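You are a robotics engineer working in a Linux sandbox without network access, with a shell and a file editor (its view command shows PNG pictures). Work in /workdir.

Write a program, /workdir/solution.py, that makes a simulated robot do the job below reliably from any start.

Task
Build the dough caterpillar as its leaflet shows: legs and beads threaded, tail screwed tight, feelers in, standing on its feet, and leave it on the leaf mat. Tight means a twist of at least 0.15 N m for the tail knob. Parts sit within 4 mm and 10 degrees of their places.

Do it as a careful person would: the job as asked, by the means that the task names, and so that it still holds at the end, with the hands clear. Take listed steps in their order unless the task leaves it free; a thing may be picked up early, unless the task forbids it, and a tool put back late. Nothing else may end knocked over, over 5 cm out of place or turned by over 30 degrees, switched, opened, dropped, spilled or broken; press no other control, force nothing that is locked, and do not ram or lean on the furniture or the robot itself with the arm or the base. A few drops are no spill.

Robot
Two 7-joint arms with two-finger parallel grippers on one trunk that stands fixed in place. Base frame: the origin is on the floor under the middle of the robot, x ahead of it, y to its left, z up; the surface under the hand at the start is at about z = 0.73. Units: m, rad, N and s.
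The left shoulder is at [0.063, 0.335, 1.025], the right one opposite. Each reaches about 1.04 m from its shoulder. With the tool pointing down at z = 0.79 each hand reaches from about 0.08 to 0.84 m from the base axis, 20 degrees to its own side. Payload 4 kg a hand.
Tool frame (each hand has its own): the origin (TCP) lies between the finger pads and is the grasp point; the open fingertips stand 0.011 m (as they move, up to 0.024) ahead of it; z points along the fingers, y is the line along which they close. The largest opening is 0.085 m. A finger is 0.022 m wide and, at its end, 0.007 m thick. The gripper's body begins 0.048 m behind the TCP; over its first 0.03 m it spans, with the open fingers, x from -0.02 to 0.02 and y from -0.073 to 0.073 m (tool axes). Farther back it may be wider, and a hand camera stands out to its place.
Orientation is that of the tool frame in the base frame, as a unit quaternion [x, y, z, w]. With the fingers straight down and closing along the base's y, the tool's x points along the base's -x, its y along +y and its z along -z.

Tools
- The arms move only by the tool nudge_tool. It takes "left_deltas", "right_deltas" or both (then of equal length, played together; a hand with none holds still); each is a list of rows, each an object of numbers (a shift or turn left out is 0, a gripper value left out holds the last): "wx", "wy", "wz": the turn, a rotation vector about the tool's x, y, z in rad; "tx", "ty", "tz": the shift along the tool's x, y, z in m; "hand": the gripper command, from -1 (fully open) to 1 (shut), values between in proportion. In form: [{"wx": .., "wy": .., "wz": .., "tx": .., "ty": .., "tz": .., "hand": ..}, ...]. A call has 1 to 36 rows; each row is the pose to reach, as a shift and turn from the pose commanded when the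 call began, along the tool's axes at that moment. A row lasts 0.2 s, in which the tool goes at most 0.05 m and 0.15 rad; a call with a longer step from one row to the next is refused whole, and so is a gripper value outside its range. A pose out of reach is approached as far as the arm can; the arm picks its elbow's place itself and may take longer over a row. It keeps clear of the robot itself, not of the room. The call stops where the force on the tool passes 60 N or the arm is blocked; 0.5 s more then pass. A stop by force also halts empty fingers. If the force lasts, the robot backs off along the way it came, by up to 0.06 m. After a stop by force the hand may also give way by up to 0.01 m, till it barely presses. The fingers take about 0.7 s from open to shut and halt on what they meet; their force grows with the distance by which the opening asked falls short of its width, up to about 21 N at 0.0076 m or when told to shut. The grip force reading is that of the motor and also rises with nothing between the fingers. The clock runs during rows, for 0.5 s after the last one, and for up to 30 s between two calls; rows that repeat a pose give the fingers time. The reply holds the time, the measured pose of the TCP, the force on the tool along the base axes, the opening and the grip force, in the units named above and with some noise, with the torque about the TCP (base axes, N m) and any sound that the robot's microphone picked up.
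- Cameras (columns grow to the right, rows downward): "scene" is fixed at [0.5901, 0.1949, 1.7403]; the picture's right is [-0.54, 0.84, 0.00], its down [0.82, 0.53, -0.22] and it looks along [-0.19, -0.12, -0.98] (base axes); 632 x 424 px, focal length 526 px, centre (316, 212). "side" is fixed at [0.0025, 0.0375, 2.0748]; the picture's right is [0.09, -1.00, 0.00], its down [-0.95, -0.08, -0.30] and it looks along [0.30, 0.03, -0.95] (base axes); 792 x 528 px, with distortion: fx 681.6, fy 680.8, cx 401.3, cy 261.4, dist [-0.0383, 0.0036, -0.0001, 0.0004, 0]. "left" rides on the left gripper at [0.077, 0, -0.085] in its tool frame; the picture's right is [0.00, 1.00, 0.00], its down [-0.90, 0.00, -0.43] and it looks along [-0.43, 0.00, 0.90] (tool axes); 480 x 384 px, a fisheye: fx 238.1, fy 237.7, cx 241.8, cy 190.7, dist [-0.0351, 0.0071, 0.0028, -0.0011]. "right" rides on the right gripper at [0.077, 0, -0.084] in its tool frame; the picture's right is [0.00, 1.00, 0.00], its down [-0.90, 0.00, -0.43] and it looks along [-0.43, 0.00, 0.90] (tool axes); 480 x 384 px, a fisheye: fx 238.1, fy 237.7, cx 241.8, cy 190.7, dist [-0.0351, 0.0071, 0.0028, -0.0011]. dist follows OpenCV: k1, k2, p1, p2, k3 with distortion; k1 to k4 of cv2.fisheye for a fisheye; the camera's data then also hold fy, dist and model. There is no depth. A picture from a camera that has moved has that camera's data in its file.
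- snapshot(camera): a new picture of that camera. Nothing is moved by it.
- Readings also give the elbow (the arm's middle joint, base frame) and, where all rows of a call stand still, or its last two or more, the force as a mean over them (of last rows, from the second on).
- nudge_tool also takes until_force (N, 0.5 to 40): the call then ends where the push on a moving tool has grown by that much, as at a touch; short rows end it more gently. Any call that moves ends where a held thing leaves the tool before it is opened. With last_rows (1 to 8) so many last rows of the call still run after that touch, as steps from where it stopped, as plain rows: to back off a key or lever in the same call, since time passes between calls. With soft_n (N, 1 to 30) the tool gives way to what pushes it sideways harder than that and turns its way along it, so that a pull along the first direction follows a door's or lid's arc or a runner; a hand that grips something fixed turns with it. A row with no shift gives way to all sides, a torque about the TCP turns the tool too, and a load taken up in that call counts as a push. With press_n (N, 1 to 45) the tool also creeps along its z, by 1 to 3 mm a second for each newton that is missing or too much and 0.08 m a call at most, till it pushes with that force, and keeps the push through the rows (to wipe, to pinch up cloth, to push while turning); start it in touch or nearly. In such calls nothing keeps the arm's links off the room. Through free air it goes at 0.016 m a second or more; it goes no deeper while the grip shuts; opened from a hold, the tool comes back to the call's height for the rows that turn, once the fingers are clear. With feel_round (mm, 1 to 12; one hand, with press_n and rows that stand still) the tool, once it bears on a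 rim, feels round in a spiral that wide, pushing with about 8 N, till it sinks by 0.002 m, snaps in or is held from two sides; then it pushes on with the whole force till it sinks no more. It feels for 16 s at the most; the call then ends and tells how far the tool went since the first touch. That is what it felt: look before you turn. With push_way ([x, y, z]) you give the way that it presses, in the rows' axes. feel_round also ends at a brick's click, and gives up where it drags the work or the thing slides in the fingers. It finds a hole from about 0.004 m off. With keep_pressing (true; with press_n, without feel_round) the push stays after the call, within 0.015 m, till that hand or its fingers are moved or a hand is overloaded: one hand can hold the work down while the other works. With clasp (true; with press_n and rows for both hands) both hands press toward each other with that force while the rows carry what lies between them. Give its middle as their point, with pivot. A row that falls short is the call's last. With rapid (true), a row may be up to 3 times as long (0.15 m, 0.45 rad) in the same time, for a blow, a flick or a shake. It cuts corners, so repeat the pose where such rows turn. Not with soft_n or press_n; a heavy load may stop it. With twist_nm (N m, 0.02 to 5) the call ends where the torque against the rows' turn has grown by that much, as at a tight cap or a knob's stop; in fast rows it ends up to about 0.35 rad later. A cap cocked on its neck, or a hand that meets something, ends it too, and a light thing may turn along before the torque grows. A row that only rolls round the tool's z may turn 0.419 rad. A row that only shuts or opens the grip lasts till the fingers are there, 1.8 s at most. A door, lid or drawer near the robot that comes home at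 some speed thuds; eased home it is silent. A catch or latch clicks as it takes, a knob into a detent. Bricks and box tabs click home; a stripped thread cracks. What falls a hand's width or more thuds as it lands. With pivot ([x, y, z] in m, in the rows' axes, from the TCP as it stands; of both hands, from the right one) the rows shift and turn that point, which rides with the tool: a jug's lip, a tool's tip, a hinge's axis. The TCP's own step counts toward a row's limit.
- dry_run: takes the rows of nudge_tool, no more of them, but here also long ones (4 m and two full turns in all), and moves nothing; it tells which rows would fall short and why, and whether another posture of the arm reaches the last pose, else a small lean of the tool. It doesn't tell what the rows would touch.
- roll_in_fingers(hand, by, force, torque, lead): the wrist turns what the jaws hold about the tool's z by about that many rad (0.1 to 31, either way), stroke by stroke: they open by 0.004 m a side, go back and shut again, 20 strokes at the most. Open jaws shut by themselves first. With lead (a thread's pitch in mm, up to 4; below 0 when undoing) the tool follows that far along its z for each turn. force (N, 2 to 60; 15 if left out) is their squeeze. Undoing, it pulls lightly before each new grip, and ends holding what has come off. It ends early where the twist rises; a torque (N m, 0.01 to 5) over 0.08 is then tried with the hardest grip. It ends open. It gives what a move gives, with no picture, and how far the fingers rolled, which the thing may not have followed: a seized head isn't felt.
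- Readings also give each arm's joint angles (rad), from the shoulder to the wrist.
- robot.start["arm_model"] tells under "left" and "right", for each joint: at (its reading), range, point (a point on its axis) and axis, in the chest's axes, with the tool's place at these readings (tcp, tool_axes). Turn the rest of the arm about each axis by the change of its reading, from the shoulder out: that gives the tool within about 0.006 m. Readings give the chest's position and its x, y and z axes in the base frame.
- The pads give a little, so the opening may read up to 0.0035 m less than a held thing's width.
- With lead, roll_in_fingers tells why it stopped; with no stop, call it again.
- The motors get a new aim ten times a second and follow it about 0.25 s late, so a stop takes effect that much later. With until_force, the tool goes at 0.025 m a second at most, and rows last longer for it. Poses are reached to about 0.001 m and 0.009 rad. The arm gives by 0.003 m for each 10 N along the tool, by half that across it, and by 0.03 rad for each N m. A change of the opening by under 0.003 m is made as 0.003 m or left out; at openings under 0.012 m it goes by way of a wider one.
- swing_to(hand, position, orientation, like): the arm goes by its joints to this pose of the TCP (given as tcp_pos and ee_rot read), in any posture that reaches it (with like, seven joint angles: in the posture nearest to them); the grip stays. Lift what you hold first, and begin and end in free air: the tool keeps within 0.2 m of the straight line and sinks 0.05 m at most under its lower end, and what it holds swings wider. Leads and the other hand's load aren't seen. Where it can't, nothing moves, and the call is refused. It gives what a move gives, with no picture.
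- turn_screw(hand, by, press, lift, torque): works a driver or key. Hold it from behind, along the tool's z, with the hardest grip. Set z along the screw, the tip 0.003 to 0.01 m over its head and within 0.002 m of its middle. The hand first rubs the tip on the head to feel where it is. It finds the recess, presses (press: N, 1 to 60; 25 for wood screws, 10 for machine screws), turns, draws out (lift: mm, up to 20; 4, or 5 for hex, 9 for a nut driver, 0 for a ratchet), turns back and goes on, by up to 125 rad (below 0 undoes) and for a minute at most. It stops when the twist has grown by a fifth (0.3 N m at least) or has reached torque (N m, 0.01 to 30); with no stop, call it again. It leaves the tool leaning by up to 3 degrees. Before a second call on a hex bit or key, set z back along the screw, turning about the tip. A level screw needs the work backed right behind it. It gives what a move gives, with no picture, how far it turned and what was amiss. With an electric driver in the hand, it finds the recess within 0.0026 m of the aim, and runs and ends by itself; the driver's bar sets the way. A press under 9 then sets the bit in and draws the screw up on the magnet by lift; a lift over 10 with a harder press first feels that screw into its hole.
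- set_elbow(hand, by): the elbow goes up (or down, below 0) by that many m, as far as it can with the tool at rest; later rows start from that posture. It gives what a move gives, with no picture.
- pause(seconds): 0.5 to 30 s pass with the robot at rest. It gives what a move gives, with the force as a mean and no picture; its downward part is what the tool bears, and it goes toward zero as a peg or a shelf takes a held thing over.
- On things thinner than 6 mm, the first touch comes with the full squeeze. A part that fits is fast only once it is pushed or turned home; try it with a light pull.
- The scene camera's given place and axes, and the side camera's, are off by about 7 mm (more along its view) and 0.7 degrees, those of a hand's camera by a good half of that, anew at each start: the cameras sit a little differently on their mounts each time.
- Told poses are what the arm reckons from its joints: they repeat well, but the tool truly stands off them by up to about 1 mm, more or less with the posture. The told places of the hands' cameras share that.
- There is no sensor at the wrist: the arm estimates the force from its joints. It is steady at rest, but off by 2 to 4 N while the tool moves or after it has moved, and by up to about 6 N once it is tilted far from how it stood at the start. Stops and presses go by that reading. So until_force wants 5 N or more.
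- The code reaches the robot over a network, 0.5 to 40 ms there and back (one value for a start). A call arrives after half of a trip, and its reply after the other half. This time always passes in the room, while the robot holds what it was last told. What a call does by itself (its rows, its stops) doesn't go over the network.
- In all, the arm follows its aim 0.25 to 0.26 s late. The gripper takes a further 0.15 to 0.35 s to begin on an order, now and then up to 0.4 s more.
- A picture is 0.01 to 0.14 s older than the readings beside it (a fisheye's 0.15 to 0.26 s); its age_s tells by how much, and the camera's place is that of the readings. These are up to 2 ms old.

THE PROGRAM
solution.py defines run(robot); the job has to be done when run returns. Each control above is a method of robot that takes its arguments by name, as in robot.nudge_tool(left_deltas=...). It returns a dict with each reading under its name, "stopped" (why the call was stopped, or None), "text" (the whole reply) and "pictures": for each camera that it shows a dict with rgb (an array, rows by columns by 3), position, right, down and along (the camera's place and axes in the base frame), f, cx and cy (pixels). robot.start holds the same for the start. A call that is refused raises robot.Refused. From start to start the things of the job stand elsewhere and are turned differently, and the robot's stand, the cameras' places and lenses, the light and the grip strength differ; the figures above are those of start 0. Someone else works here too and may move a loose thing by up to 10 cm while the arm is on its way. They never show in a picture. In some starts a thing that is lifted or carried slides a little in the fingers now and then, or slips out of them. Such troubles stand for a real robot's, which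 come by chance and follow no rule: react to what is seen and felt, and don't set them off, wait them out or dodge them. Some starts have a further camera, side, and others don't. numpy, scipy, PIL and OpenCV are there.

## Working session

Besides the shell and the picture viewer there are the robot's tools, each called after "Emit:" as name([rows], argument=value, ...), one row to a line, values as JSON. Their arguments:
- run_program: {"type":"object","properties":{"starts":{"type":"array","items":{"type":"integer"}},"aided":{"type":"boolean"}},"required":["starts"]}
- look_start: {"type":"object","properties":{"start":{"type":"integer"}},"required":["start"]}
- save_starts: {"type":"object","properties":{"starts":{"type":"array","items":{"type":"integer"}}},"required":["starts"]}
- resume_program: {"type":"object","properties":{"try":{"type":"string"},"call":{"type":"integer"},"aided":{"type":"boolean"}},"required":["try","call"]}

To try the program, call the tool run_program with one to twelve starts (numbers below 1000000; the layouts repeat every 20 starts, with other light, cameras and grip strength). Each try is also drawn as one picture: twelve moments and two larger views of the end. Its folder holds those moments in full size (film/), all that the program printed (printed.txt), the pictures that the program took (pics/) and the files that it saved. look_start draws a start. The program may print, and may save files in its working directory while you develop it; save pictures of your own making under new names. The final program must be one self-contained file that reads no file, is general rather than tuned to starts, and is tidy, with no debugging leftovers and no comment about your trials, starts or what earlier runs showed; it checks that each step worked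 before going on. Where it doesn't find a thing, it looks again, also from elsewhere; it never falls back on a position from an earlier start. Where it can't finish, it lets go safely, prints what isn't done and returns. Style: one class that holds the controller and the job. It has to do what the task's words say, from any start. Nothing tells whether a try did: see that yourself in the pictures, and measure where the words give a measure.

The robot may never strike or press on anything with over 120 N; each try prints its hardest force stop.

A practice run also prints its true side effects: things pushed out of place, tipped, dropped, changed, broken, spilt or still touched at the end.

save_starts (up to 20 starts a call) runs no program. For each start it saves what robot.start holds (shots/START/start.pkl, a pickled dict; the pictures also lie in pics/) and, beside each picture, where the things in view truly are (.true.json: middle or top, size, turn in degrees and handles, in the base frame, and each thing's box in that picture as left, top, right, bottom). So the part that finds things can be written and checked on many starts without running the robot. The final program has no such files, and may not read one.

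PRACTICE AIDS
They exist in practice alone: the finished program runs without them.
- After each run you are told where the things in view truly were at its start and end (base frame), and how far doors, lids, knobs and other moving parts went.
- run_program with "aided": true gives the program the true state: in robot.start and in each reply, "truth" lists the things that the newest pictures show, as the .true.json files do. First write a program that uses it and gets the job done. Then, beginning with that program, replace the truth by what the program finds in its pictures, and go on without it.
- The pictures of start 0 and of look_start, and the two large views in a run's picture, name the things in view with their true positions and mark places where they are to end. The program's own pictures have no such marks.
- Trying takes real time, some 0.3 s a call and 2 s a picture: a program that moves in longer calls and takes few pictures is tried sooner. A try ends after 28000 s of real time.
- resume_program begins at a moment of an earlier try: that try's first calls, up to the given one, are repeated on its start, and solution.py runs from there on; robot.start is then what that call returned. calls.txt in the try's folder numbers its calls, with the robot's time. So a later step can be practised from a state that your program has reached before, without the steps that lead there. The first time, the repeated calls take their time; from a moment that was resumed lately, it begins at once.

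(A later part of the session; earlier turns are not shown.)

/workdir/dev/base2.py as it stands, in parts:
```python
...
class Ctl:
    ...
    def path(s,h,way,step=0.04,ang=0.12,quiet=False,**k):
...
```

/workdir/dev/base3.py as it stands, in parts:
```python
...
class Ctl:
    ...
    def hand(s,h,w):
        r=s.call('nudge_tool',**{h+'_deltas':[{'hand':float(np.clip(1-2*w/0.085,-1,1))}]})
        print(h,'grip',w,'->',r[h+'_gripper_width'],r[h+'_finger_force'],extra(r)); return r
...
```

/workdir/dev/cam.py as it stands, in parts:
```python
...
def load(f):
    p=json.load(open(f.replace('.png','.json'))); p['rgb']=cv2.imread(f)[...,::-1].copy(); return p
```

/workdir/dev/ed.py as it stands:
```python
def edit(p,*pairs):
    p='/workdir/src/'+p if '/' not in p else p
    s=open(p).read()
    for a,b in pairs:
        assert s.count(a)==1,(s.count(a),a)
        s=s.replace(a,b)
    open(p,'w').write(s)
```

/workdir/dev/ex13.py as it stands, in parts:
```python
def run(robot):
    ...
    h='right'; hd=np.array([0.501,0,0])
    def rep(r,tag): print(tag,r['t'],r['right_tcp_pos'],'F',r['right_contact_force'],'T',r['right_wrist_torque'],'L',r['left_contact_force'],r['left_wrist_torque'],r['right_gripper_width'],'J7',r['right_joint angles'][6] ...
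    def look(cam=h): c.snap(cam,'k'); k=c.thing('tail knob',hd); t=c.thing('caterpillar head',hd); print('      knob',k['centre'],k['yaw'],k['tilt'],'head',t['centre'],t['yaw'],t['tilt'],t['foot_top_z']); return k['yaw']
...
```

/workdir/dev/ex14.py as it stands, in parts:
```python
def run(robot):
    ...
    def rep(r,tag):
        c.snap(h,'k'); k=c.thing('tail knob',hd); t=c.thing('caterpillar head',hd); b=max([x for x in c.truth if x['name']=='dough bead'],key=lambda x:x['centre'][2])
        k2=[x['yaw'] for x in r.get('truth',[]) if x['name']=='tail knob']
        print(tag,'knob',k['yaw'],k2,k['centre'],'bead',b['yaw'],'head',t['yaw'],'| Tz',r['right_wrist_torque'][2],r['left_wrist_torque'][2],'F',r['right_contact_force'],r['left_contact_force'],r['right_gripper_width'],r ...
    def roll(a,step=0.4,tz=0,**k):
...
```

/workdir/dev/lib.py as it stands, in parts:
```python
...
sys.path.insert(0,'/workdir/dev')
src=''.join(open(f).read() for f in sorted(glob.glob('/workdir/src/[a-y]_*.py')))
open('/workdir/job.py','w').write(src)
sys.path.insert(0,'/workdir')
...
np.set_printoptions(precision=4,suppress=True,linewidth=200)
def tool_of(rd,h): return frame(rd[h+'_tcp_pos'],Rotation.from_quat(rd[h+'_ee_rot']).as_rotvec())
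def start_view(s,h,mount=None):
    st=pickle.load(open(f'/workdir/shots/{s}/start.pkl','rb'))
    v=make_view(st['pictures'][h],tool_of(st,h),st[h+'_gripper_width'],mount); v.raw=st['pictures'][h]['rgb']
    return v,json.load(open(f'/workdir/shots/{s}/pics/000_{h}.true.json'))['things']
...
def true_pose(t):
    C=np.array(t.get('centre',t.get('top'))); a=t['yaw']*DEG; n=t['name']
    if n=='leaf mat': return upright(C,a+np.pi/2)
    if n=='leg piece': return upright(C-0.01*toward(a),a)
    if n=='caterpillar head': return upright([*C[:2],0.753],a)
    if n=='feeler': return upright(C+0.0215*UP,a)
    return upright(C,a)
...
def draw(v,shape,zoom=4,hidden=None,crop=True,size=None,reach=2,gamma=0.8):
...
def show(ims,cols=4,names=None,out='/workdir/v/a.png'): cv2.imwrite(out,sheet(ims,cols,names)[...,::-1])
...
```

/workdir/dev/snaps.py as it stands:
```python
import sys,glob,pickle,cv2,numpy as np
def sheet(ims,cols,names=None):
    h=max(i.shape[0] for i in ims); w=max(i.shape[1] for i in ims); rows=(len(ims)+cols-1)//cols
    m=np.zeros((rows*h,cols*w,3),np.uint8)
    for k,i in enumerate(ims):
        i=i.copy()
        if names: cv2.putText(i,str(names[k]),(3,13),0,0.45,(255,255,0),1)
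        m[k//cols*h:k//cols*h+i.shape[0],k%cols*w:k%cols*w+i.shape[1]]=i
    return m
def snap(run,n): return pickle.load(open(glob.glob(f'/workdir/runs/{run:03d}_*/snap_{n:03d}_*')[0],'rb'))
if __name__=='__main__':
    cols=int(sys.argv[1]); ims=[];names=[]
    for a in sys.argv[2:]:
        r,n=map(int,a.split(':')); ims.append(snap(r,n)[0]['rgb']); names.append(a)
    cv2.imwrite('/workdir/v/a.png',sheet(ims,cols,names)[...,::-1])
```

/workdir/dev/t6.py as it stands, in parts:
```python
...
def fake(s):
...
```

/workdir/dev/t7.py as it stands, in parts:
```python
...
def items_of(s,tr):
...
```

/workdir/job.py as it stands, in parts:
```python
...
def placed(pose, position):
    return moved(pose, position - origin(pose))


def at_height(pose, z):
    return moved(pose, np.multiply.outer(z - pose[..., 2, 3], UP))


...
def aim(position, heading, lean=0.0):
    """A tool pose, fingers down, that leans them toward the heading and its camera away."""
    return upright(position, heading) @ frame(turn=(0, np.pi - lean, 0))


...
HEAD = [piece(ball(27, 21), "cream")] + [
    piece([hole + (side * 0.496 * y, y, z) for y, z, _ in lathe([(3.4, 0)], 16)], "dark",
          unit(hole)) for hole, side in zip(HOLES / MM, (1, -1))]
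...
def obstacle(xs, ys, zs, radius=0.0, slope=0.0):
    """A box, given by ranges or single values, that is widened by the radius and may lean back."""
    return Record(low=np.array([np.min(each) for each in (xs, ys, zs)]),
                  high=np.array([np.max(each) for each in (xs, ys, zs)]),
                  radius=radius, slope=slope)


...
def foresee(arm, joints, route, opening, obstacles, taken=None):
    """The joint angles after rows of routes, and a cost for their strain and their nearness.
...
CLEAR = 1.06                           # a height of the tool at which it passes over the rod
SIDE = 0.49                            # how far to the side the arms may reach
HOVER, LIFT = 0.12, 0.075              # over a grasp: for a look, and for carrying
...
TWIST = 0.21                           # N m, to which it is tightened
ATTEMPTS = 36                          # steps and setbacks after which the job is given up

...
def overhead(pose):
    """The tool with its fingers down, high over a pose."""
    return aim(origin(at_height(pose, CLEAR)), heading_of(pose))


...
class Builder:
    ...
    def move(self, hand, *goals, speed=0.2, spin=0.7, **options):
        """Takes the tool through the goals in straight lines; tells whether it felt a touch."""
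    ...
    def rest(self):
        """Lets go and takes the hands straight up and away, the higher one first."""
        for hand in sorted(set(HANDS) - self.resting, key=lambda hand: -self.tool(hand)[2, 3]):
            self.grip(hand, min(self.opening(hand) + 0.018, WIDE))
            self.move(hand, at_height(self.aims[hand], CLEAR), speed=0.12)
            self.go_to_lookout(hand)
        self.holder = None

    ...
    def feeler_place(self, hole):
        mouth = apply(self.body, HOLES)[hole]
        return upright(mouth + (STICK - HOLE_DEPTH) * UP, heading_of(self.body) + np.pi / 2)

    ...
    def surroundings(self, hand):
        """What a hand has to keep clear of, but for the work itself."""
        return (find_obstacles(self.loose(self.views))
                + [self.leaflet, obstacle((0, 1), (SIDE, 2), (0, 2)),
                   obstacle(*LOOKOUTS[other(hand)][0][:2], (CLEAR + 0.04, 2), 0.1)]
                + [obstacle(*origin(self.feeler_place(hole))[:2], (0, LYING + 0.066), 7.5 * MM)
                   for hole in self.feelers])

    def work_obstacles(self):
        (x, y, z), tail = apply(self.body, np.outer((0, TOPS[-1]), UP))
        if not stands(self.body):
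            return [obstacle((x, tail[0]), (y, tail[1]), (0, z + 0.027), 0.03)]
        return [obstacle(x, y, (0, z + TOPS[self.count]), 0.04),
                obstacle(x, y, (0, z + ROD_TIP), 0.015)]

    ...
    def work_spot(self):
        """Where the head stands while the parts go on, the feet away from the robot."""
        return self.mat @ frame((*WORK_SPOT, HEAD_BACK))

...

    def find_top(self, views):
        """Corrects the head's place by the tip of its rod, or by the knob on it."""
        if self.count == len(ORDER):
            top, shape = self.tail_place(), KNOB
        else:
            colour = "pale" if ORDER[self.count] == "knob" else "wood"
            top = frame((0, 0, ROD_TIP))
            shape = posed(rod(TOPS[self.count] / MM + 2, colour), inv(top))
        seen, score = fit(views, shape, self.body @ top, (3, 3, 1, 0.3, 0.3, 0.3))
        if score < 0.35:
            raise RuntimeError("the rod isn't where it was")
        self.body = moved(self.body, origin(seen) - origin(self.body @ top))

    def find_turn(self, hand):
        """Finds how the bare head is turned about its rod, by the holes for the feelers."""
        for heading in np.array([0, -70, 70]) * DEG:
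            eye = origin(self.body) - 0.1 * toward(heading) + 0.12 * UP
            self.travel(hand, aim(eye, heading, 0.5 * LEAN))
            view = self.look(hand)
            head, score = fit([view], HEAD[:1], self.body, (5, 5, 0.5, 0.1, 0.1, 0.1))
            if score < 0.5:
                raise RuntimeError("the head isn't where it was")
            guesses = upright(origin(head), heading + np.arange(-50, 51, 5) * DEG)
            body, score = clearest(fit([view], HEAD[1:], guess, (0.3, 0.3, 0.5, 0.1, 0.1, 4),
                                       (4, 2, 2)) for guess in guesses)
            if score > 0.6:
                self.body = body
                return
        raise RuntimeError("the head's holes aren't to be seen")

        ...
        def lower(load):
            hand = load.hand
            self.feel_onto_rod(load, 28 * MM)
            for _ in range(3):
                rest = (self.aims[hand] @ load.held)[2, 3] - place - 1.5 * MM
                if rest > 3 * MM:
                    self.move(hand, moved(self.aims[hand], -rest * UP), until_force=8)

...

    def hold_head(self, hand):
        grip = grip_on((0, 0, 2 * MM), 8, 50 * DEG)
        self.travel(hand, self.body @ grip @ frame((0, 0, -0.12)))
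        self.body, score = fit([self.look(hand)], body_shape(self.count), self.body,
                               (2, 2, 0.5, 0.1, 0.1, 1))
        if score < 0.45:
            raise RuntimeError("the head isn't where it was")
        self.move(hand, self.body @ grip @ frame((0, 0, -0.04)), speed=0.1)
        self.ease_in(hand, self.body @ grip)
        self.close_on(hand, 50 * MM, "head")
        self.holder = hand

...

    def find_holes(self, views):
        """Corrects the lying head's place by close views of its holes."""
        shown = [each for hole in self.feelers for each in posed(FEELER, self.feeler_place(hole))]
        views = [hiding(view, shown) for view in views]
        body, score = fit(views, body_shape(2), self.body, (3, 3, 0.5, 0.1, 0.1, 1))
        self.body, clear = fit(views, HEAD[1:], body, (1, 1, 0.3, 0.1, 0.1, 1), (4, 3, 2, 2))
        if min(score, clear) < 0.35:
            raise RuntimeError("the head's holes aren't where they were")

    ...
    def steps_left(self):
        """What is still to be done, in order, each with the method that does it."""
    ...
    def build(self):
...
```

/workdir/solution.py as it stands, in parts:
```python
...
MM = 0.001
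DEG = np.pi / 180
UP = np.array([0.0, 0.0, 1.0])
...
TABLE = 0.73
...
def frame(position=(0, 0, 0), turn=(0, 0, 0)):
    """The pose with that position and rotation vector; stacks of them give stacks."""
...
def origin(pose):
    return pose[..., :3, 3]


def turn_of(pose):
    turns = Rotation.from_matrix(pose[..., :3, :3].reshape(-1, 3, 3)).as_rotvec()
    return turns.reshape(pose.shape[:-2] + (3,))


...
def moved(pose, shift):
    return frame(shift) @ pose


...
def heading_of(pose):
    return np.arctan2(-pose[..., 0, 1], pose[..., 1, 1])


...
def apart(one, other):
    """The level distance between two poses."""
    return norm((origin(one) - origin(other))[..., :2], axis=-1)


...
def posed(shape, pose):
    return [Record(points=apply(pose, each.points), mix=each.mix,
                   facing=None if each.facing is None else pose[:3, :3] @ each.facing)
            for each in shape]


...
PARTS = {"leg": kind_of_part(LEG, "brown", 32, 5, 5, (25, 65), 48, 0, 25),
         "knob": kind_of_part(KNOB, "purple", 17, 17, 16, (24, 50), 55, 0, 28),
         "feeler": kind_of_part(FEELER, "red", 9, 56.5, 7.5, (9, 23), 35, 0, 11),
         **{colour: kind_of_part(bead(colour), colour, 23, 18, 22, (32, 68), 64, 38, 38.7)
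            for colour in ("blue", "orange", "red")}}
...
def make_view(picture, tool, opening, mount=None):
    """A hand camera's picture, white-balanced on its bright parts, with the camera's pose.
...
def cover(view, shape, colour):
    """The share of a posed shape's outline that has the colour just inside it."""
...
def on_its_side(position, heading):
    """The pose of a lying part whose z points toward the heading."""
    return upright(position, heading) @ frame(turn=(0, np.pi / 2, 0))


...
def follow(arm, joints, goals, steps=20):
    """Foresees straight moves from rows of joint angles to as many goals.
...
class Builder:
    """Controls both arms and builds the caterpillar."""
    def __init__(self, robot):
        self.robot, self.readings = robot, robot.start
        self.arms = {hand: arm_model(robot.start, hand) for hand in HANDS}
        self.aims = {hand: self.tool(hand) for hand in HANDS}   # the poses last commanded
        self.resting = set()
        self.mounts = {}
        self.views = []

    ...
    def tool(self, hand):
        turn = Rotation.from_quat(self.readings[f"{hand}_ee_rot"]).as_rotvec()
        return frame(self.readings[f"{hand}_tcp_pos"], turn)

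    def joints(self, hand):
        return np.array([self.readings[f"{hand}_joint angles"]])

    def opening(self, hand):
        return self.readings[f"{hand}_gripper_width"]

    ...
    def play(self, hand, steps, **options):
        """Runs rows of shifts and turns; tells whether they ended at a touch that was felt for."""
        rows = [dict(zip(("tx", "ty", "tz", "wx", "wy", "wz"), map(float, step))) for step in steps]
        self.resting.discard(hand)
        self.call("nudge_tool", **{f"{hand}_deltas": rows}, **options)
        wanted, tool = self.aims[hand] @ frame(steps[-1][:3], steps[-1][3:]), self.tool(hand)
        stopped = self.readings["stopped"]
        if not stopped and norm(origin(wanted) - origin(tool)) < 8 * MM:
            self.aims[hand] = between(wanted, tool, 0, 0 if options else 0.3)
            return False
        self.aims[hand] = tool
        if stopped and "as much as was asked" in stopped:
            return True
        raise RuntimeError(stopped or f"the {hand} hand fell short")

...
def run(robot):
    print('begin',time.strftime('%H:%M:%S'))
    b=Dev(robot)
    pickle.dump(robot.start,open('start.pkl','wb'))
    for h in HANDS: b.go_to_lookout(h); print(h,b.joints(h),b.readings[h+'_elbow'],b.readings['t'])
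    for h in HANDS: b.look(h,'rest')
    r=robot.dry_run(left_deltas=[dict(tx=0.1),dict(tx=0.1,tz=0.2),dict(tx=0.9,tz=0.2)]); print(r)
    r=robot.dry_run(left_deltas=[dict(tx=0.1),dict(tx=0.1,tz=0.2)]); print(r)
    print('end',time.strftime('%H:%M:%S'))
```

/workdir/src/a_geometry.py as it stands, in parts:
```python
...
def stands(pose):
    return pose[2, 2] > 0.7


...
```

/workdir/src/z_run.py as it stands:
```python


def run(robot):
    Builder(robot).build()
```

```bash
cd /workdir && df -h . | tail -1; ls runs/019_start1 runs/019_start1/pics; cat runs/019_start1/calls.txt | head -20; cat > dev/d2.py <<'EOF'
import pickle as _pk, time as _time, inspect as _insp, traceback as _tb
_LOG=open('log.txt','w')
np.set_printoptions(precision=2,suppress=True,linewidth=220)
def _six(F): return np.r_[origin(F)/MM,turn_of(F)/DEG].round(1)
def log(*a): print(*a,file=_LOG,flush=True)
def _callers(n=3):
    names=[f.function for f in _insp.stack(0)[2:9] if not f.function.startswith('<') and f.function not in('look','call','play','move','wrapped')]
    return '<'.join(names[:n])
_fit=fit
def fit(views,shape,guess,slack,*a,**k):
    pose,score=_fit(views,shape,guess,slack,*a,**k)
    c=_insp.currentframe().f_back.f_code.co_name
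    if c in('pick_up','find_top','hold_head','find_holes','find_turn'):
        log(f'      fit {c} score {score:.2f} shift {(origin(pose)-origin(guess))/MM} turn {turn_of(pose@inv(guess))/DEG} -> {origin(pose)/MM}')
    return pose,score
_is=is_there
def is_there(views,part,pose):
    p,score=_fit(views,part.shape,pose,(1,1,2,1,1,2),(3,2)); cov=[cover(v,posed(part.shape,p),part.colour) for v in views]
    r=_is(views,part,pose)
    if r or score>0.3 or min(cov)>0.3: log(f'      is_there {part.colour} z {pose[2,3]:.3f} score {score:.2f} cover {np.array(cov)} dz {(p[2,3]-pose[2,3])/MM:.1f} {r}')
    return r
_fp=find_parts
def find_parts(views,kind):
    r=_fp(views,kind); log(f'      find_parts {kind} {len(views)} views:',[(_six(p)[:2].tolist(),round(heading_of(p)/DEG),'up' if stands(p) else 'LYING') for p in r]); return r
class Dev(Builder):
    n=0; ncall=0
    def t(self): return f"[{self.readings['t']:.0f}s c{self.ncall}]"
    def call(self,name,**k):
        self.ncall+=1
        super().call(name,**k); r=self.readings
        if r['stopped'] or name not in('nudge_tool','pause'):
            h=k.get('hand') or ('left' if 'left_deltas' in k else 'right')
            extra=[l for l in r['text'].split('\n') if l.startswith(('fingers','strokes','stopped','sound'))]
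            log('     ',self.t(),name,_callers(2),h,r[h+'_tcp_pos'],'F',r[h+'_contact_force'],'w',r[h+'_gripper_width'],[e[:110] for e in extra])
        for l in r['text'].split('\n'):
            if 'sound' in l.lower() or 'heard' in l.lower(): log('      SOUND',self.t(),l)
    def play(self,hand,steps,**o):
        wanted=self.aims[hand]@frame(steps[-1][:3],steps[-1][3:])
        r=super().play(hand,steps,**o); e=inv(wanted)@self.tool(hand)
        if not r and (norm(origin(e))>1.5*MM or norm(turn_of(e))>1*DEG): log('      off',self.t(),_callers(2),hand,_six(e),'q',self.joints(hand)[0])
        return r
    def grip(self,hand,opening):
        super().grip(hand,opening)
        if self.opening(hand)>opening+0.0005 and opening<0.08: log('      grip',self.t(),hand,_callers(1),round(opening,4),'->',self.opening(hand),self.readings[hand+'_finger_force'])
    def state(self): return {k:v for k,v in vars(self).items() if k not in('robot','views','readings')}
    def look(self,hand):
        self.call("pause", seconds=0.5)
        r=self.robot.snapshot(camera=hand); p=r['pictures'][hand]; tag=_callers(2); self.ncall+=1
        q=dict(p); q['rgb']=cv2.imencode('.png',p['rgb'])[1]
        _pk.dump((q,{k:v for k,v in self.readings.items() if k!='pictures'},r.get('truth'),self.state()),open(f'snap_{self.n:03d}_{hand}_{tag.replace("<","-")}.pkl','wb'))
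        log(f'    look {self.n}',self.t(),hand,tag); self.n+=1; self.truth=r.get('truth')
        return make_view(p, self.tool(hand), self.opening(hand), self.mounts.get(hand))
    def look_at_load(self,load,*a):
        before=load.held; v=super().look_at_load(load,*a); self.last_load=load
        log('      held',_six(load.grip@load.held),'change',_six(inv(before)@load.held),'w',self.opening(load.hand),self.true_off(self.tool(load.hand)@load.held,load.part)); return v
    def true_off(self,pose,part):
        if not self.truth: return ''
        c=(pose@frame({'brown':(0.01,0,0)}.get(part.colour,(0,0,-0.0215) if part is PARTS['feeler'] else (0,0,0))))[:3,3]
        t=min((t for t in self.truth if 'centre' in t),key=lambda t:norm(np.array(t['centre'])-c))
        return f"true-est {(np.array(t['centre'])-c)/MM} tilt {t.get('tilt')} yaw {t['yaw']} vs {heading_of(pose)/DEG:.0f}"
    def plan(self,errand,poses):
        p=super().plan(errand,poses); G=p.pose@p.grip
        log(f"    plan {errand.kind} {p.hand} cost {p.cost:.1f} from {origin(p.pose)[:2]/MM} heading {heading_of(G)/DEG:.0f} lean {np.arccos(-G[2,2])/DEG:.0f} to {origin(p.end)/MM} heading {heading_of(p.end@p.grip)/DEG:.0f} {'high' if p.route[0][2,3]>1 else ''}"); return p
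    def survey(self):
        super().survey()
        log('SURVEY',self.t(),_time.strftime('%H:%M:%S'),'count',self.count,'body',origin(self.body)/MM,round(heading_of(self.body)/DEG,1),'squared',self.squared,'tight',self.tight,'feelers',self.feelers,'mat',_six(self.mat)[[0,1,5]],'leaflet',round((self.leaflet.low[1]+self.leaflet.high[1])/2,3),'next',[n for n,_ in self.steps_left()[:1]])
        _pk.dump(self.state(),open(f'state_{self.ncall:04d}.pkl','wb'))
_print=print
def print(*a,**k):
    if 'file' in k: return _print(*a,**k)
    _print(DEV.t(),*a); log('PRINT',DEV.t(),*a)
    if str(a[0]).startswith('Setback'):
        log(''.join(_tb.format_exc().splitlines(True)[-14:-1:1]) if 0 else [f.name for f in _tb.extract_tb(__import__('sys').exc_info()[2])])
        DEV.setbacks+=1
        if DEV.setbacks>=MAX_SETBACKS: raise SystemExit
MAX_SETBACKS=4
RESUME=None
def run(robot):
    global DEV
    if RESUME:
        state=_pk.loads(RESUME); DEV=Dev.__new__(Dev); vars(DEV).update(state); DEV.robot=robot; DEV.readings=robot.start; DEV.views=[]
    else: DEV=Dev(robot)
    DEV.setbacks=0; DEV.truth=None
    try: DEV.build()
    except SystemExit: _print('given up')
EOF
cat >> dev/lib.py <<'EOF'
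def shot(folder,n):
    f=glob.glob(f'/workdir/runs/{folder}*/snap_{n:03d}_*')[0]; h='left' if '_left_' in f else 'right'
    p,rd,tr,st=pickle.load(open(f,'rb')); p['rgb']=cv2.imdecode(p['rgb'],1)
    v=make_view(p,tool_of(rd,h),rd[h+'_gripper_width'],st['mounts'].get(h)); v.raw=p['rgb']; v.hand=h; v.tag=os.path.basename(f)[5:-4]; v.rd=rd; v.truth=tr; v.st=Record(**st)
    return v
def builder_of(v):
    b=Builder.__new__(Builder); vars(b).update(vars(v.st)); b.readings=v.rd; b.views=[]; return b
def raws(folder,ns,cols=4):
    vs=[shot(folder,n) for n in ns]; show([v.raw for v in vs],cols,[v.tag[:40] for v in vs])
EOF
cat > dev/mk.py <<'EOF'
import sys,glob
src=''.join(open(f).read() for f in sorted(glob.glob('/workdir/src/[a-y]_*.py')))
args=sys.argv[1:]
if not args: src+=open('/workdir/src/z_run.py').read()
for f in args:
    if f.endswith('.pkl'): src+='\nRESUME='+repr(open(f,'rb').read())+'\n'
    elif f.endswith('.py'): src+='\n\n'+open(f).read()
    else: src+='\n'+f+'\n'
open('/workdir/solution.py','w').write(src)
compile(src,'solution.py','exec')
EOF
python3 dev/mk.py dev/d2.py; python3 -m pyflakes solution.py 2>&1 | head
cat > dev/t9.py <<'EOF'
exec(open('dev/t7.py').read().split("if __name__=='__main__':\n  for s in range(20):\n    b,tr=fake(s); b.body=b.work_spot(); items")[0])
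class Stop(Exception): pass
def explain(b,p,depth):
    arm=b.arms[p.hand]; G=p.pose@p.grip; around=b.surroundings(p.hand); ev=around+b.work_obstacles(); over=p.end@p.grip
    q=b.joints(p.hand); out=f'    {p.hand} part {origin(p.pose)[:2].round(3)} grasp heading {heading_of(G)/DEG:.0f} end heading {heading_of(over)/DEG:.0f} cost {p.cost:.1f}:'
    for name,route,op,obs in (('reach',[overhead(G),moved(G,HOVER*UP),G],p.part.opening,ev),('carry',p.route,p.part.gripped,ev),('lower',[over,moved(over,-depth*UP)],p.part.gripped,around)):
        route=[r[None] for r in route]; q2,base=foresee(arm,q,route,op,[],p.pose[None]); qq=q; st=0
        for r in route: m=follow(arm,qq,r); qq=m.joints; st=max(st,m.strain[0])
        out+=f'\n       {name} base {base[0]:.1f} strain {st:.2f} q {qq[0].round(1)}'
        for o in obs:
            c=foresee(arm,q,route,op,[o],p.pose[None])[1][0]-base[0]
            if c>0.15: out+=f' [{o.low[:2].round(2)} z{o.high[2]:.2f} r{o.radius:.3f}: {c:.1f} gap {15*(1-np.sqrt(c/3)):.0f}]'
        q=q2
    print(out)
for s in map(int,sys.argv[1:]):
    b,tr=fake(s); b.body=b.work_spot(); items=items_of(s,tr)
    ly=([t['centre'][1] for t in tr if 'leaflet' in t['name']]+[0.06])[0]
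    b.leaflet=obstacle((0.645,2),(ly-0.22,ly+0.22),(0,0.995),slope=0.72)
    job.find_obstacles=lambda v:[obstacle(*c[:2],(0,TABLE+PARTS[k].standing+PARTS[k].lying),PARTS[k].radius) for k,p,c in items]
    out=[]; t0=time.time()
    def fetch(e,poses):
        b.p=b.plan(e,poses); b.kind=e.kind
        if b.p.cost>3.2: print(s,'count',b.count); explain(b,b.p,e.depth)
        raise Stop
    b.fetch=fetch; b.find_loose=lambda kind:[p for k,p,c in items if k==kind]; b.hold_head=lambda h:setattr(b,'holder',h)
    while len(b.feelers)<2:
        try: (b.thread if b.count<8 else b.screw_tail if b.count<9 else b.add_feeler)()
        except Stop: pass
        b.holder=None
        p=b.p; items[:]=[it for it in items if apart(it[1],p.pose)>1e-4]
        staged=p.end[2,3]<0.85 and b.count<9
        if staged: P=moved(p.end,-LIFT*UP); items.append([b.kind,P,origin(P)+(0.01*(b.kind=='leg'),0,0)])
        elif b.count<9:
            b.count+=1
            if b.count==9: b.body=b.mat@on_its_side((0,0.122,0.034),-np.pi/2)
        else: b.feelers.append(min({0,1}-set(b.feelers),key=lambda h:b.feeler_place(h)[0,3]))
        out.append(f"{'*' if staged else ''}{b.kind[0].upper()}{p.hand[0]}{'/' if p.grip[2,2]>-.95 else '|'}{'H' if p.route[0][2,3]>1 else ''}{p.cost:.1f}")
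    print(s,' '.join(out),round(time.time()-t0),flush=True)
EOF
(python3 dev/t9.py 0 2 9 12 > /tmp/a.txt 2>&1 &) ; python3 dev/t9.py 17 19 14 18 > /tmp/b.txt 2>&1; sleep 5; cat /tmp/a.txt /tmp/b.txt
```

```text
/dev/vda        252G  1.9G   80G   3% /
runs/019_start1:
calls.txt
film
film.png
pics
printed.txt
snap_000_left_rest.pkl
snap_001_right_rest.pkl
solution.py
start.pkl

runs/019_start1/pics:
000_left.json
000_left.png
000_right.json
000_right.png
000_scene.json
000_scene.png
000_side.json
000_side.png
011_left.json
011_left.png
013_right.json
013_right.png
1 3.2 s nudge_tool
2 3.9 s nudge_tool
3 5.0 s set_elbow
4 9.8 s nudge_tool
5 13.1 s nudge_tool
6 13.8 s nudge_tool
7 15.0 s set_elbow
8 16.0 s pause
9 16.0 s snapshot
10 17.0 s pause
11 17.0 s snapshot
12 17.0 s dry_run
13 17.1 s dry_run
python3.13: No module named pyflakes
Traceback (most recent call last):
  File "/workdir/dev/t9.py", line 1, in <module>
    exec(open('dev/t7.py').read().split("if __name__=='__main__':\n  for s in range(20):\n    b,tr=fake(s); b.body=b.work_spot(); items")[0])
    ~~~~^^^^^^^^^^^^^^^^^^^^^^^^^^^^^^^^^^^^^^^^^^^^^^^^^^^^^^^^^^^^^^^^^^^^^^^^^^^^^^^^^^^^^^^^^^^^^^^^^^^^^^^^^^^^^^^^^^^^^^^^^^^^^^^^^^^^^
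  File "<string>", line 1, in <module>
  File "<string>", line 1, in <module>
  File "<string>", line 9, in <module>
NameError: name 'np' is not defined
17 count 3
    left part [0.375 0.314] grasp heading 140 end heading -0 cost 3.5:
       reach base 0.5 strain 0.00 q [0.4 1.  0.2 1.7 0.1 1.2 0.4] [[0.46 0.29] z0.77 r0.023: 0.6 gap 8]
       carry base 1.1 strain 0.36 q [ 0.6 -0.2  0.   2.3  0.8  0.5  1.9]
       lower base 0.3 strain 0.03 q [0.9 0.5 0.1 2.3 1.7 0.5 0.7]
17 count 8
    right part [ 0.693 -0.203] grasp heading 94 end heading 90 cost 5.8:
       reach base 4.7 strain 1.02 q [ 0.3  1.1  0.3  1.  -0.3  1.1 -1.5] [[ 0.64 -0.16] z0.99 r0.000: 0.2 gap 12]
       carry base 0.5 strain 0.00 q [ 0.7  0.7  0.4  0.8 -0.3  1.6 -2. ] [[ 0.64 -0.16] z0.99 r0.000: 0.3 gap 10]
       lower base 0.1 strain 0.00 q [ 0.9  0.8  0.4  0.8 -0.3  1.6 -2.2]
17 Lr/2.0 Bl/1.7 Or/1.6 Ll/H3.5 Rr/1.5 Br/1.6 Lr|1.8 Ol|0.9 Kr|5.8 Fl|0.7 Fl|1.6 41
19 count 3
    right part [ 0.308 -0.209] grasp heading -155 end heading 180 cost 4.4:
       reach base 2.3 strain 0.65 q [ 0.5  0.6  0.   2.4 -0.2  0.1  0.2]
       carry base 1.9 strain 0.64 q [ 0.6  0.6  0.3  1.8 -0.2  0.7 -0.2]
       lower base 0.2 strain 0.00 q [ 0.6  0.9  0.3  1.4 -0.3  0.9 -0.2]
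19 count 9
    left part [0.702 0.271] grasp heading -91 end heading -180 cost 4.6:
       reach base 4.2 strain 0.97 q [ 0.3  1.   0.4  1.  -0.4  1.2 -1.4]
       carry base 0.2 strain 0.00 q [ 0.2  0.8  0.1  1.2 -0.1  1.1 -0.1]
       lower base 0.2 strain 0.00 q [ 0.4  0.7  0.1  1.6 -0.1  0.8 -0.3]
19 count 9
    left part [0.727 0.312] grasp heading -1 end heading 0 cost 56.7:
       reach base 7.9 strain 1.35 q [-0.4  0.9 -0.6  1.9 -0.6 -0.6 -2.2] [[0.   0.49] z2.00 r0.000: 21.7 gap -25]
       carry base 0.2 strain 0.00 q [-0.2  0.7 -0.6  2.1 -0.9 -0.6 -2.3] [[0.   0.49] z2.00 r0.000: 21.6 gap -25]
       lower base 0.3 strain 0.19 q [ 0.1  0.8 -0.7  2.3 -0.9 -1.  -2.6] [[0.52 0.16] z0.83 r0.007: 4.5 gap -3]
19 Lr/1.9 Bl/1.5 Or/1.6 *Lr|4.4 Lr/2.3 Rr/1.5 Br/1.5 Ll|1.5 Ol|0.9 Kr|1.0 Fl|4.6 Fl/56.7 41
14 Lr/2.2 Bl/1.6 Ol/1.7 Ll/H2.8 Rr/1.5 Br/1.5 Lr|2.1 Or|1.1 Kr|1.1 Fl|0.7 Fl|1.6 39
18 Lr/2.0 Br/1.6 Or/1.6 *Lr|3.0 Lr/2.3 Rr/1.6 Bl/1.6 Ll|1.5 Ol|0.9 Kr|1.1 Fl|0.7 Fl|1.6 41
```

```bash
cd /workdir && cat > /tmp/e.py <<'EOF'
exec(open('/workdir/dev/ed.py').read())
edit('f_control.py',
('''    """The tool with its fingers down, high over a pose."""
    return aim(origin(at_height(pose, CLEAR)), heading_of(pose))
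''','''    """The tool with its fingers down, high over a pose or as near to that as it reaches."""
    return aim(np.minimum(origin(at_height(pose, CLEAR)), (FAR, SIDE, CLEAR)), heading_of(pose))
'''),
('''SIDE = 0.49  ''','''FAR = 0.6                              # how far ahead the arms reach at that height
SIDE = 0.49  '''),
('''            self.move(hand, at_height(self.aims[hand], CLEAR), speed=0.12)
''','''            pose = self.aims[hand]
            self.move(hand, at_height(pose, min(pose[2, 3] + 0.04, CLEAR)),
                      placed(pose, origin(overhead(pose))), speed=0.12)
'''))
s=open('/workdir/dev/lib.py').read()
s=s.replace("open('/workdir/job.py','w').write(src)","open(f'/workdir/job{os.getpid()}.tmp','w').write(src); os.replace(f'/workdir/job{os.getpid()}.tmp','/workdir/job.py')")
open('/workdir/dev/lib.py','w').write(s)
EOF
python3 /tmp/e.py; python3 dev/mk.py dev/d2.py; (python3 dev/t9.py 0 2 9 > /tmp/a.txt 2>&1 &) ; python3 dev/t9.py 17 19 12 > /tmp/b.txt 2>&1; sleep 5; cat /tmp/a.txt /tmp/b.txt
```

```text
0 count 6
    left part [0.376 0.315] grasp heading -172 end heading -0 cost 4.2:
       reach base 0.6 strain 0.15 q [ 0.1  0.6  0.1  2.3 -0.3  0.3  0.1]
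       carry base 1.9 strain 0.56 q [ 0.3  0.2  0.   1.7 -0.   1.3  2.9]
       lower base 1.3 strain 0.53 q [ 0.5  0.5 -0.   1.5  0.   1.2  2.6]
0 *Lr|1.3 Lr/2.1 Bl/1.7 Or/1.6 *Lr|3.0 Lr/2.3 Rr/1.5 Br/1.5 Ll|H4.2 Ol|0.9 Kr|1.0 Fl|0.7 Fl|1.6 44
2 count 6
    left part [0.404 0.343] grasp heading -177 end heading -0 cost 4.1:
       reach base 0.5 strain 0.04 q [ 0.1  0.6  0.2  2.2 -0.3  0.3  0.3]
       carry base 1.9 strain 0.56 q [ 0.2  0.2 -0.1  1.6  0.   1.3  2.9]
       lower base 1.3 strain 0.52 q [ 0.4  0.5 -0.1  1.5  0.1  1.2  2.6]
2 Lr/2.3 Bl/1.6 Or/1.6 *Lr|1.2 Lr/2.3 Rr/1.5 Br/1.5 Ll|H4.1 Ol|0.9 Kr|1.1 Fl|0.7 Fl|1.7 44
9 *Lr|1.2 Lr/2.1 Bl/1.6 Or/1.7 Lr/1.9 Rr/1.5 Br/1.5 Ll|2.1 Ol|0.9 Kr|1.1 Fl|0.7 Fl|1.6 44
17 count 3
    left part [0.375 0.314] grasp heading 140 end heading -0 cost 3.5:
       reach base 0.5 strain 0.00 q [0.4 1.  0.2 1.7 0.1 1.2 0.4] [[0.46 0.29] z0.77 r0.023: 0.6 gap 8]
       carry base 1.1 strain 0.36 q [ 0.6 -0.2  0.   2.3  0.8  0.5  1.9]
       lower base 0.3 strain 0.03 q [0.9 0.5 0.1 2.3 1.7 0.5 0.7]
17 Lr/2.0 Bl/1.7 Or/1.6 Ll/H3.5 Rr/1.5 Br/1.6 Lr|1.8 Ol|0.9 Kr|1.5 Fl|0.7 Fl|1.6 43
19 count 3
    right part [ 0.308 -0.209] grasp heading -155 end heading 180 cost 4.4:
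       reach base 2.3 strain 0.65 q [ 0.5  0.6  0.   2.4 -0.2  0.1  0.2]
       carry base 1.9 strain 0.64 q [ 0.6  0.6  0.3  1.8 -0.2  0.7 -0.2]
       lower base 0.2 strain 0.00 q [ 0.6  0.9  0.3  1.4 -0.3  0.9 -0.2]
19 Lr/1.9 Bl/1.5 Or/1.6 *Lr|4.4 Lr/2.3 Rr/1.5 Br/1.5 Ll|1.5 Ol|0.9 Kr|1.0 Fl|0.8 Fl|1.7 44
12 *Lr|2.0 Lr/2.1 Bl/1.6 Ol/1.6 *Lr|2.5 Lr/2.3 Rr/1.5 Br/1.5 Ll|1.4 Or|1.1 Kr|1.0 Fl|0.7 Fl|1.6 44
```

Emit:
run_program(starts=[0,1,2,4], aided=true)

```text
start 0: the program ran to its end; ended at 150 s after 85 calls; force stops 0; side effects: none; picture: runs/020_start0/film.png
truly, at the start (base frame, m): leaf mat top [0.535, 0.04, 0.732], turned -90.0 degrees; caterpillar head middle [0.524, -0.005, 0.864], turned -6.0 degrees; leg piece middle [0.357, 0.102, 0.735], turned -11.0 degrees; dough bead middle [0.356, -0.029, 0.748], turned 95.0 degrees; dough bead middle [0.44, 0.284, 0.748], turned 97.0 degrees; leg piece middle [0.337, -0.226, 0.735], turned -5.0 degrees; dough bead middle [0.379, -0.119, 0.748], turned 86.0 degrees; dough bead middle [0.315, 0.179, 0.748], turned 64.0 degrees; leg piece middle [0.366, 0.314, 0.735], turned -172.0 degrees; dough bead middle [0.504, -0.218, 0.748], turned 91.0 degrees; feeler middle [0.559, 0.361, 0.765], turned 104.0 degrees; feeler middle [0.571, 0.314, 0.765], turned 104.0 degrees; tail knob middle [0.619, -0.203, 0.747], turned -69.0 degrees; feeler block middle [0.565, 0.338, 0.741], turned -76.0 degrees; door lever middle [0.088, 0.522, 1.021], turned to -0.0 degrees (shut 0.0, open 40.0); dough caterpillar leaflet middle [0.756, 0.077, 0.863], turned -89.0 degrees
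truly, at the end (base frame, m): leaf mat top [0.535, 0.04, 0.732], turned -90.0 degrees; caterpillar head middle [0.524, -0.005, 0.864], turned -6.0 degrees; leg piece middle [0.357, 0.102, 0.735], turned -11.0 degrees; dough bead middle [0.356, -0.029, 0.748], turned 95.0 degrees; dough bead middle [0.44, 0.284, 0.748], turned 97.0 degrees; leg piece middle [0.337, -0.226, 0.735], turned -5.0 degrees; dough bead middle [0.379, -0.119, 0.748], turned 86.0 degrees; dough bead middle [0.315, 0.179, 0.748], turned 64.0 degrees; leg piece middle [0.366, 0.314, 0.735], turned -172.0 degrees; dough bead middle [0.504, -0.218, 0.748], turned 91.0 degrees; feeler middle [0.559, 0.361, 0.765], turned 104.0 degrees; feeler middle [0.571, 0.314, 0.765], turned 104.0 degrees; tail knob middle [0.619, -0.203, 0.747], turned -69.0 degrees; heart middle [0.467, -0.383, 0.739], turned -80.0 degrees; dough caterpillar leaflet middle [0.756, 0.077, 0.863], turned -89.0 degrees; flower middle [0.56, -0.395, 0.739], turned -55.0 degrees
truly, parts that move: door lever turns from 0 (shut) to 40 (open) degrees: -0 at the start, -0 to -0 on the way, -0 at the end
[48s c28] Setback: the head's holes aren't to be seen.
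[82s c47] Setback: the head's holes aren't to be seen.
[116s c66] Setback: the head's holes aren't to be seen.
[150s c85] Setback: the head's holes aren't to be seen.
given up

start 1: the program ran to its end; ended at 45 s after 28 calls; force stops 0; side effects: none; picture: runs/020_start1/film.png
truly, at the start (base frame, m): leaf mat top [0.535, 0.04, 0.732], turned -90.0 degrees; caterpillar head middle [0.506, 0.079, 0.864], turned 24.0 degrees; leg piece middle [0.355, 0.091, 0.735], turned -37.0 degrees; dough bead middle [0.316, 0.009, 0.748], turned 88.0 degrees; dough bead middle [0.558, 0.318, 0.748], turned 84.0 degrees; leg piece middle [0.346, -0.2, 0.735], turned 35.0 degrees; dough bead middle [0.377, -0.03, 0.748], turned 90.0 degrees; dough bead middle [0.331, 0.192, 0.748], turned 122.0 degrees; leg piece middle [0.451, 0.362, 0.735], turned 134.0 degrees; dough bead middle [0.376, -0.115, 0.748], turned 100.0 degrees; feeler middle [0.624, 0.357, 0.765], turned 108.0 degrees; feeler middle [0.638, 0.312, 0.765], turned 108.0 degrees; tail knob middle [0.605, -0.236, 0.747], turned -98.0 degrees; door lever middle [0.089, 0.522, 1.021], turned to -0.0 degrees (shut 0.0, open 40.0); feeler block middle [0.631, 0.334, 0.741], turned -72.0 degrees
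truly, at the end (base frame, m): leaf mat top [0.535, 0.04, 0.732], turned -90.0 degrees; caterpillar head middle [0.506, 0.079, 0.864], turned 24.0 degrees; leg piece middle [0.355, 0.091, 0.735], turned -37.0 degrees; dough bead middle [0.316, 0.009, 0.748], turned 88.0 degrees; dough bead middle [0.558, 0.318, 0.748], turned 84.0 degrees; leg piece middle [0.346, -0.2, 0.735], turned 35.0 degrees; dough bead middle [0.377, -0.03, 0.748], turned 90.0 degrees; dough bead middle [0.331, 0.192, 0.748], turned 122.0 degrees; leg piece middle [0.451, 0.362, 0.735], turned 134.0 degrees; dough bead middle [0.376, -0.115, 0.748], turned 100.0 degrees; feeler middle [0.624, 0.357, 0.765], turned 108.0 degrees; feeler middle [0.638, 0.312, 0.765], turned 108.0 degrees; tail knob middle [0.605, -0.236, 0.747], turned -98.0 degrees; feeler block middle [0.631, 0.334, 0.741], turned -72.0 degrees; dough caterpillar leaflet middle [0.763, 0.049, 0.863], turned -92.0 degrees; door lever middle [0.089, 0.522, 1.021], turned to -0.0 degrees (shut 0.0, open 40.0)
truly, parts that move: door lever turns from 0 (shut) to 40 (open) degrees: -0 at the start, -0 to -0 on the way, -0 at the end
[39s c22] Setback: the right hand fell short.
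[42s c24] Setback: the right hand fell short.
[44s c26] Setback: the right hand fell short.
[45s c28] Setback: the right hand fell short.
given up

start 2: the program ran to its end; ended at 117 s after 65 calls; force stops 0; side effects: none; picture: runs/020_start2/film.png
truly, at the start (base frame, m): leaf mat top [0.535, 0.04, 0.732], turned -90.0 degrees; caterpillar head middle [0.541, 0.079, 0.864], turned -8.0 degrees; leg piece middle [0.334, 0.08, 0.735], turned -29.0 degrees; dough bead middle [0.357, -0.003, 0.748], turned 88.0 degrees; dough bead middle [0.479, 0.336, 0.748], turned 81.0 degrees; leg piece middle [0.375, -0.221, 0.735], turned 36.0 degrees; dough bead middle [0.356, -0.12, 0.748], turned 98.0 degrees; dough bead middle [0.338, 0.176, 0.748], turned 116.0 degrees; leg piece middle [0.394, 0.342, 0.735], turned -177.0 degrees; dough bead middle [0.478, -0.215, 0.748], turned 120.0 degrees; feeler middle [0.584, 0.366, 0.765], turned 56.0 degrees; feeler middle [0.557, 0.326, 0.765], turned 56.0 degrees; tail knob middle [0.632, -0.224, 0.747], turned -92.0 degrees; door lever middle [0.089, 0.522, 1.021], turned to -0.0 degrees (shut 0.0, open 40.0); feeler block middle [0.571, 0.346, 0.741], turned -124.0 degrees
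truly, at the end (base frame, m): leaf mat top [0.535, 0.04, 0.732], turned -90.0 degrees; caterpillar head middle [0.541, 0.079, 0.864], turned -8.0 degrees; leg piece middle [0.334, 0.08, 0.735], turned -29.0 degrees; dough bead middle [0.357, -0.003, 0.748], turned 88.0 degrees; dough bead middle [0.479, 0.336, 0.748], turned 81.0 degrees; leg piece middle [0.375, -0.221, 0.735], turned 36.0 degrees; dough bead middle [0.356, -0.12, 0.748], turned 98.0 degrees; dough bead middle [0.338, 0.176, 0.748], turned 116.0 degrees; leg piece middle [0.394, 0.342, 0.735], turned -177.0 degrees; dough bead middle [0.478, -0.215, 0.748], turned 120.0 degrees; feeler middle [0.584, 0.366, 0.765], turned 56.0 degrees; feeler middle [0.557, 0.326, 0.765], turned 56.0 degrees; tail knob middle [0.632, -0.224, 0.747], turned -92.0 degrees; dough caterpillar leaflet middle [0.768, 0.087, 0.863], turned -92.0 degrees; feeler block middle [0.571, 0.346, 0.741], turned -124.0 degrees; door lever middle [0.089, 0.522, 1.021], turned to -0.0 degrees (shut 0.0, open 40.0)
truly, parts that move: door lever turns from 0 (shut) to 40 (open) degrees: -0 at the start, -0 to -0 on the way, -0 at the end
[36s c22] Setback: the right hand fell short.
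[62s c36] Setback: the right hand fell short.
[91s c51] Setback: the right hand fell short.
[117s c65] Setback: the right hand fell short.
given up

start 4: the program ran to its end; ended at 103 s after 55 calls; force stops 0; side effects: none; picture: runs/020_start4/film.png
truly, at the start (base frame, m): leaf mat top [0.535, 0.04, 0.732], turned -90.0 degrees; caterpillar head middle [0.561, 0.043, 0.864], turned 21.0 degrees; leg piece middle [0.339, 0.095, 0.735], turned -24.0 degrees; dough bead middle [0.372, -0.008, 0.748], turned 96.0 degrees; dough bead middle [0.489, 0.296, 0.748], turned 128.0 degrees; leg piece middle [0.392, -0.221, 0.735], turned 44.0 degrees; dough bead middle [0.306, -0.021, 0.748], turned 83.0 degrees; dough bead middle [0.334, 0.174, 0.748], turned 92.0 degrees; leg piece middle [0.375, 0.336, 0.735], turned 165.0 degrees; dough bead middle [0.47, -0.227, 0.748], turned 90.0 degrees; feeler middle [0.624, 0.34, 0.765], turned 88.0 degrees; feeler middle [0.622, 0.292, 0.765], turned 88.0 degrees; tail knob middle [0.569, -0.213, 0.747], turned -55.0 degrees; feeler block middle [0.623, 0.316, 0.741], turned -92.0 degrees; dough caterpillar leaflet middle [0.757, -0.057, 0.863], turned -94.0 degrees; heart middle [0.467, -0.383, 0.739], turned -80.0 degrees
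truly, at the end (base frame, m): leaf mat top [0.535, 0.04, 0.732], turned -90.0 degrees; caterpillar head middle [0.561, 0.043, 0.864], turned 21.0 degrees; leg piece middle [0.339, 0.095, 0.735], turned -24.0 degrees; dough bead middle [0.372, -0.008, 0.748], turned 96.0 degrees; dough bead middle [0.489, 0.296, 0.748], turned 128.0 degrees; leg piece middle [0.392, -0.221, 0.735], turned 44.0 degrees; dough bead middle [0.306, -0.021, 0.748], turned 83.0 degrees; dough bead middle [0.334, 0.174, 0.748], turned 92.0 degrees; leg piece middle [0.375, 0.336, 0.735], turned 165.0 degrees; dough bead middle [0.47, -0.227, 0.748], turned 90.0 degrees; feeler middle [0.624, 0.34, 0.765], turned 88.0 degrees; feeler middle [0.622, 0.292, 0.765], turned 88.0 degrees; tail knob middle [0.569, -0.213, 0.747], turned -55.0 degrees; dough caterpillar leaflet middle [0.757, -0.057, 0.863], turned -94.0 degrees; feeler block middle [0.623, 0.316, 0.741], turned -92.0 degrees; door lever middle [0.089, 0.522, 1.021], turned to -0.0 degrees (shut 0.0, open 40.0)
truly, parts that move: door lever turns from 0 (shut) to 40 (open) degrees: -0 at the start, -0 to -0 on the way, -0 at the end
[37s c22] Setback: the right hand fell short.
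[44s c25] Setback: the right hand fell short.
[77s c41] Setback: the right hand fell short.
[103s c55] Setback: the right hand fell short.
given up
```

```bash
cd /workdir && grep -v "fit find_turn" runs/020_start0/log.txt | head -30; grep "fit find_turn" runs/020_start0/log.txt | head -5; grep -v "fit find_turn" runs/020_start1/log.txt | head -30; cat > /tmp/t.py <<'EOF'
exec(open('dev/lib.py').read())
vs=[shot('020_start0',n) for n in (4,5,6)]+[shot('020_start1',4)]
ims=[]
for v in vs:
    t=[t for t in v.truth if 'head' in t['name']][0]
    ims+=[v.raw,draw(v,posed(HEAD,true_pose(t)),size=384)]
show(ims,4)
EOF
python3 /tmp/t.py
```

```text
    look 0 [18s c11] left calibrate<survey
    look 1 [19s c13] right calibrate<survey
    look 2 [20s c15] left survey<survey
    look 3 [21s c17] right survey<survey
SURVEY [21s c17] 00:23:17 count 0 body [523.51  -5.64 752.84] -0.0 squared False tight False feelers [] mat [534.7  39.8   0. ] leaflet 0.074 next ['setting up the head']
    look 4 [32s c21] right find_turn<set_head
    look 5 [38s c24] right find_turn<set_head
    look 6 [48s c28] right find_turn<set_head
PRINT [48s c28] Setback: the head's holes aren't to be seen.
['build', 'set_head', 'find_turn']
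    look 7 [54s c34] left survey<survey
    look 8 [55s c36] right survey<survey
SURVEY [55s c36] 00:23:52 count 0 body [523.51  -5.64 752.84] -0.0 squared False tight False feelers [] mat [534.7  39.8   0. ] leaflet 0.074 next ['setting up the head']
    look 9 [67s c40] right find_turn<set_head
    look 10 [72s c43] right find_turn<set_head
    look 11 [82s c47] right find_turn<set_head
PRINT [82s c47] Setback: the head's holes aren't to be seen.
['build', 'set_head', 'find_turn']
    look 12 [88s c53] left survey<survey
    look 13 [90s c55] right survey<survey
SURVEY [90s c55] 00:24:26 count 0 body [523.51  -5.64 752.84] -0.0 squared False tight False feelers [] mat [534.7  39.8   0. ] leaflet 0.074 next ['setting up the head']
    look 14 [101s c59] right find_turn<set_head
      off [105s c60] travel<find_turn right [-1.1  1.4  0.3  0.  -0.3  0.3] q [1.02 0.99 0.28 0.89 0.08 1.45 1.05]
    look 15 [106s c62] right find_turn<set_head
    look 16 [116s c66] right find_turn<set_head
PRINT [116s c66] Setback: the head's holes aren't to be seen.
['build', 'set_head', 'find_turn']
    look 17 [122s c72] left survey<survey
    look 18 [124s c74] right survey<survey
SURVEY [124s c74] 00:24:58 count 0 body [523.51  -5.64 752.84] -0.0 squared False tight False feelers [] mat [534.7  39.8   0. ] leaflet 0.074 next ['setting up the head']
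      fit find_turn score 0.78 shift [-2.33  0.35  0.  ] turn [ 0. -0. -0.] -> [521.18  -5.29 752.84]
      fit find_turn score 0.64 shift [-0.23  1.92 -0.02] turn [ 0. -0. -0.] -> [523.28  -3.72 752.81]
      fit find_turn score 0.86 shift [-1.68 -1.78 -0.03] turn [-0. -0.  0.] -> [521.83  -7.42 752.81]
      fit find_turn score 0.76 shift [-2.77  0.45  0.01] turn [0. 0. 0.] -> [520.74  -5.19 752.84]
      fit find_turn score 0.64 shift [ 0.03  1.79 -0.02] turn [-0. -0.  0.] -> [523.54  -3.85 752.82]
    look 0 [18s c11] left calibrate<survey
    look 1 [19s c13] right calibrate<survey
    look 2 [20s c15] left survey<survey
    look 3 [21s c17] right survey<survey
SURVEY [21s c17] 00:23:16 count 0 body [505.39  79.22 752.78] 0.0 squared False tight False feelers [] mat [534.9  41.1  -0. ] leaflet 0.05 next ['setting up the head']
    look 4 [32s c21] right find_turn<set_head
PRINT [39s c22] Setback: the right hand fell short.
['build', 'set_head', 'find_turn', 'travel', 'move', 'play', 'play']
PRINT [42s c24] Setback: the right hand fell short.
['build', 'survey', 'survey', 'rest', 'move', 'play', 'play']
PRINT [44s c26] Setback: the right hand fell short.
['build', 'survey', 'survey', 'rest', 'move', 'play', 'play']
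PRINT [45s c28] Setback: the right hand fell short.
['build', 'survey', 'survey', 'rest', 'move', 'play', 'play']
```

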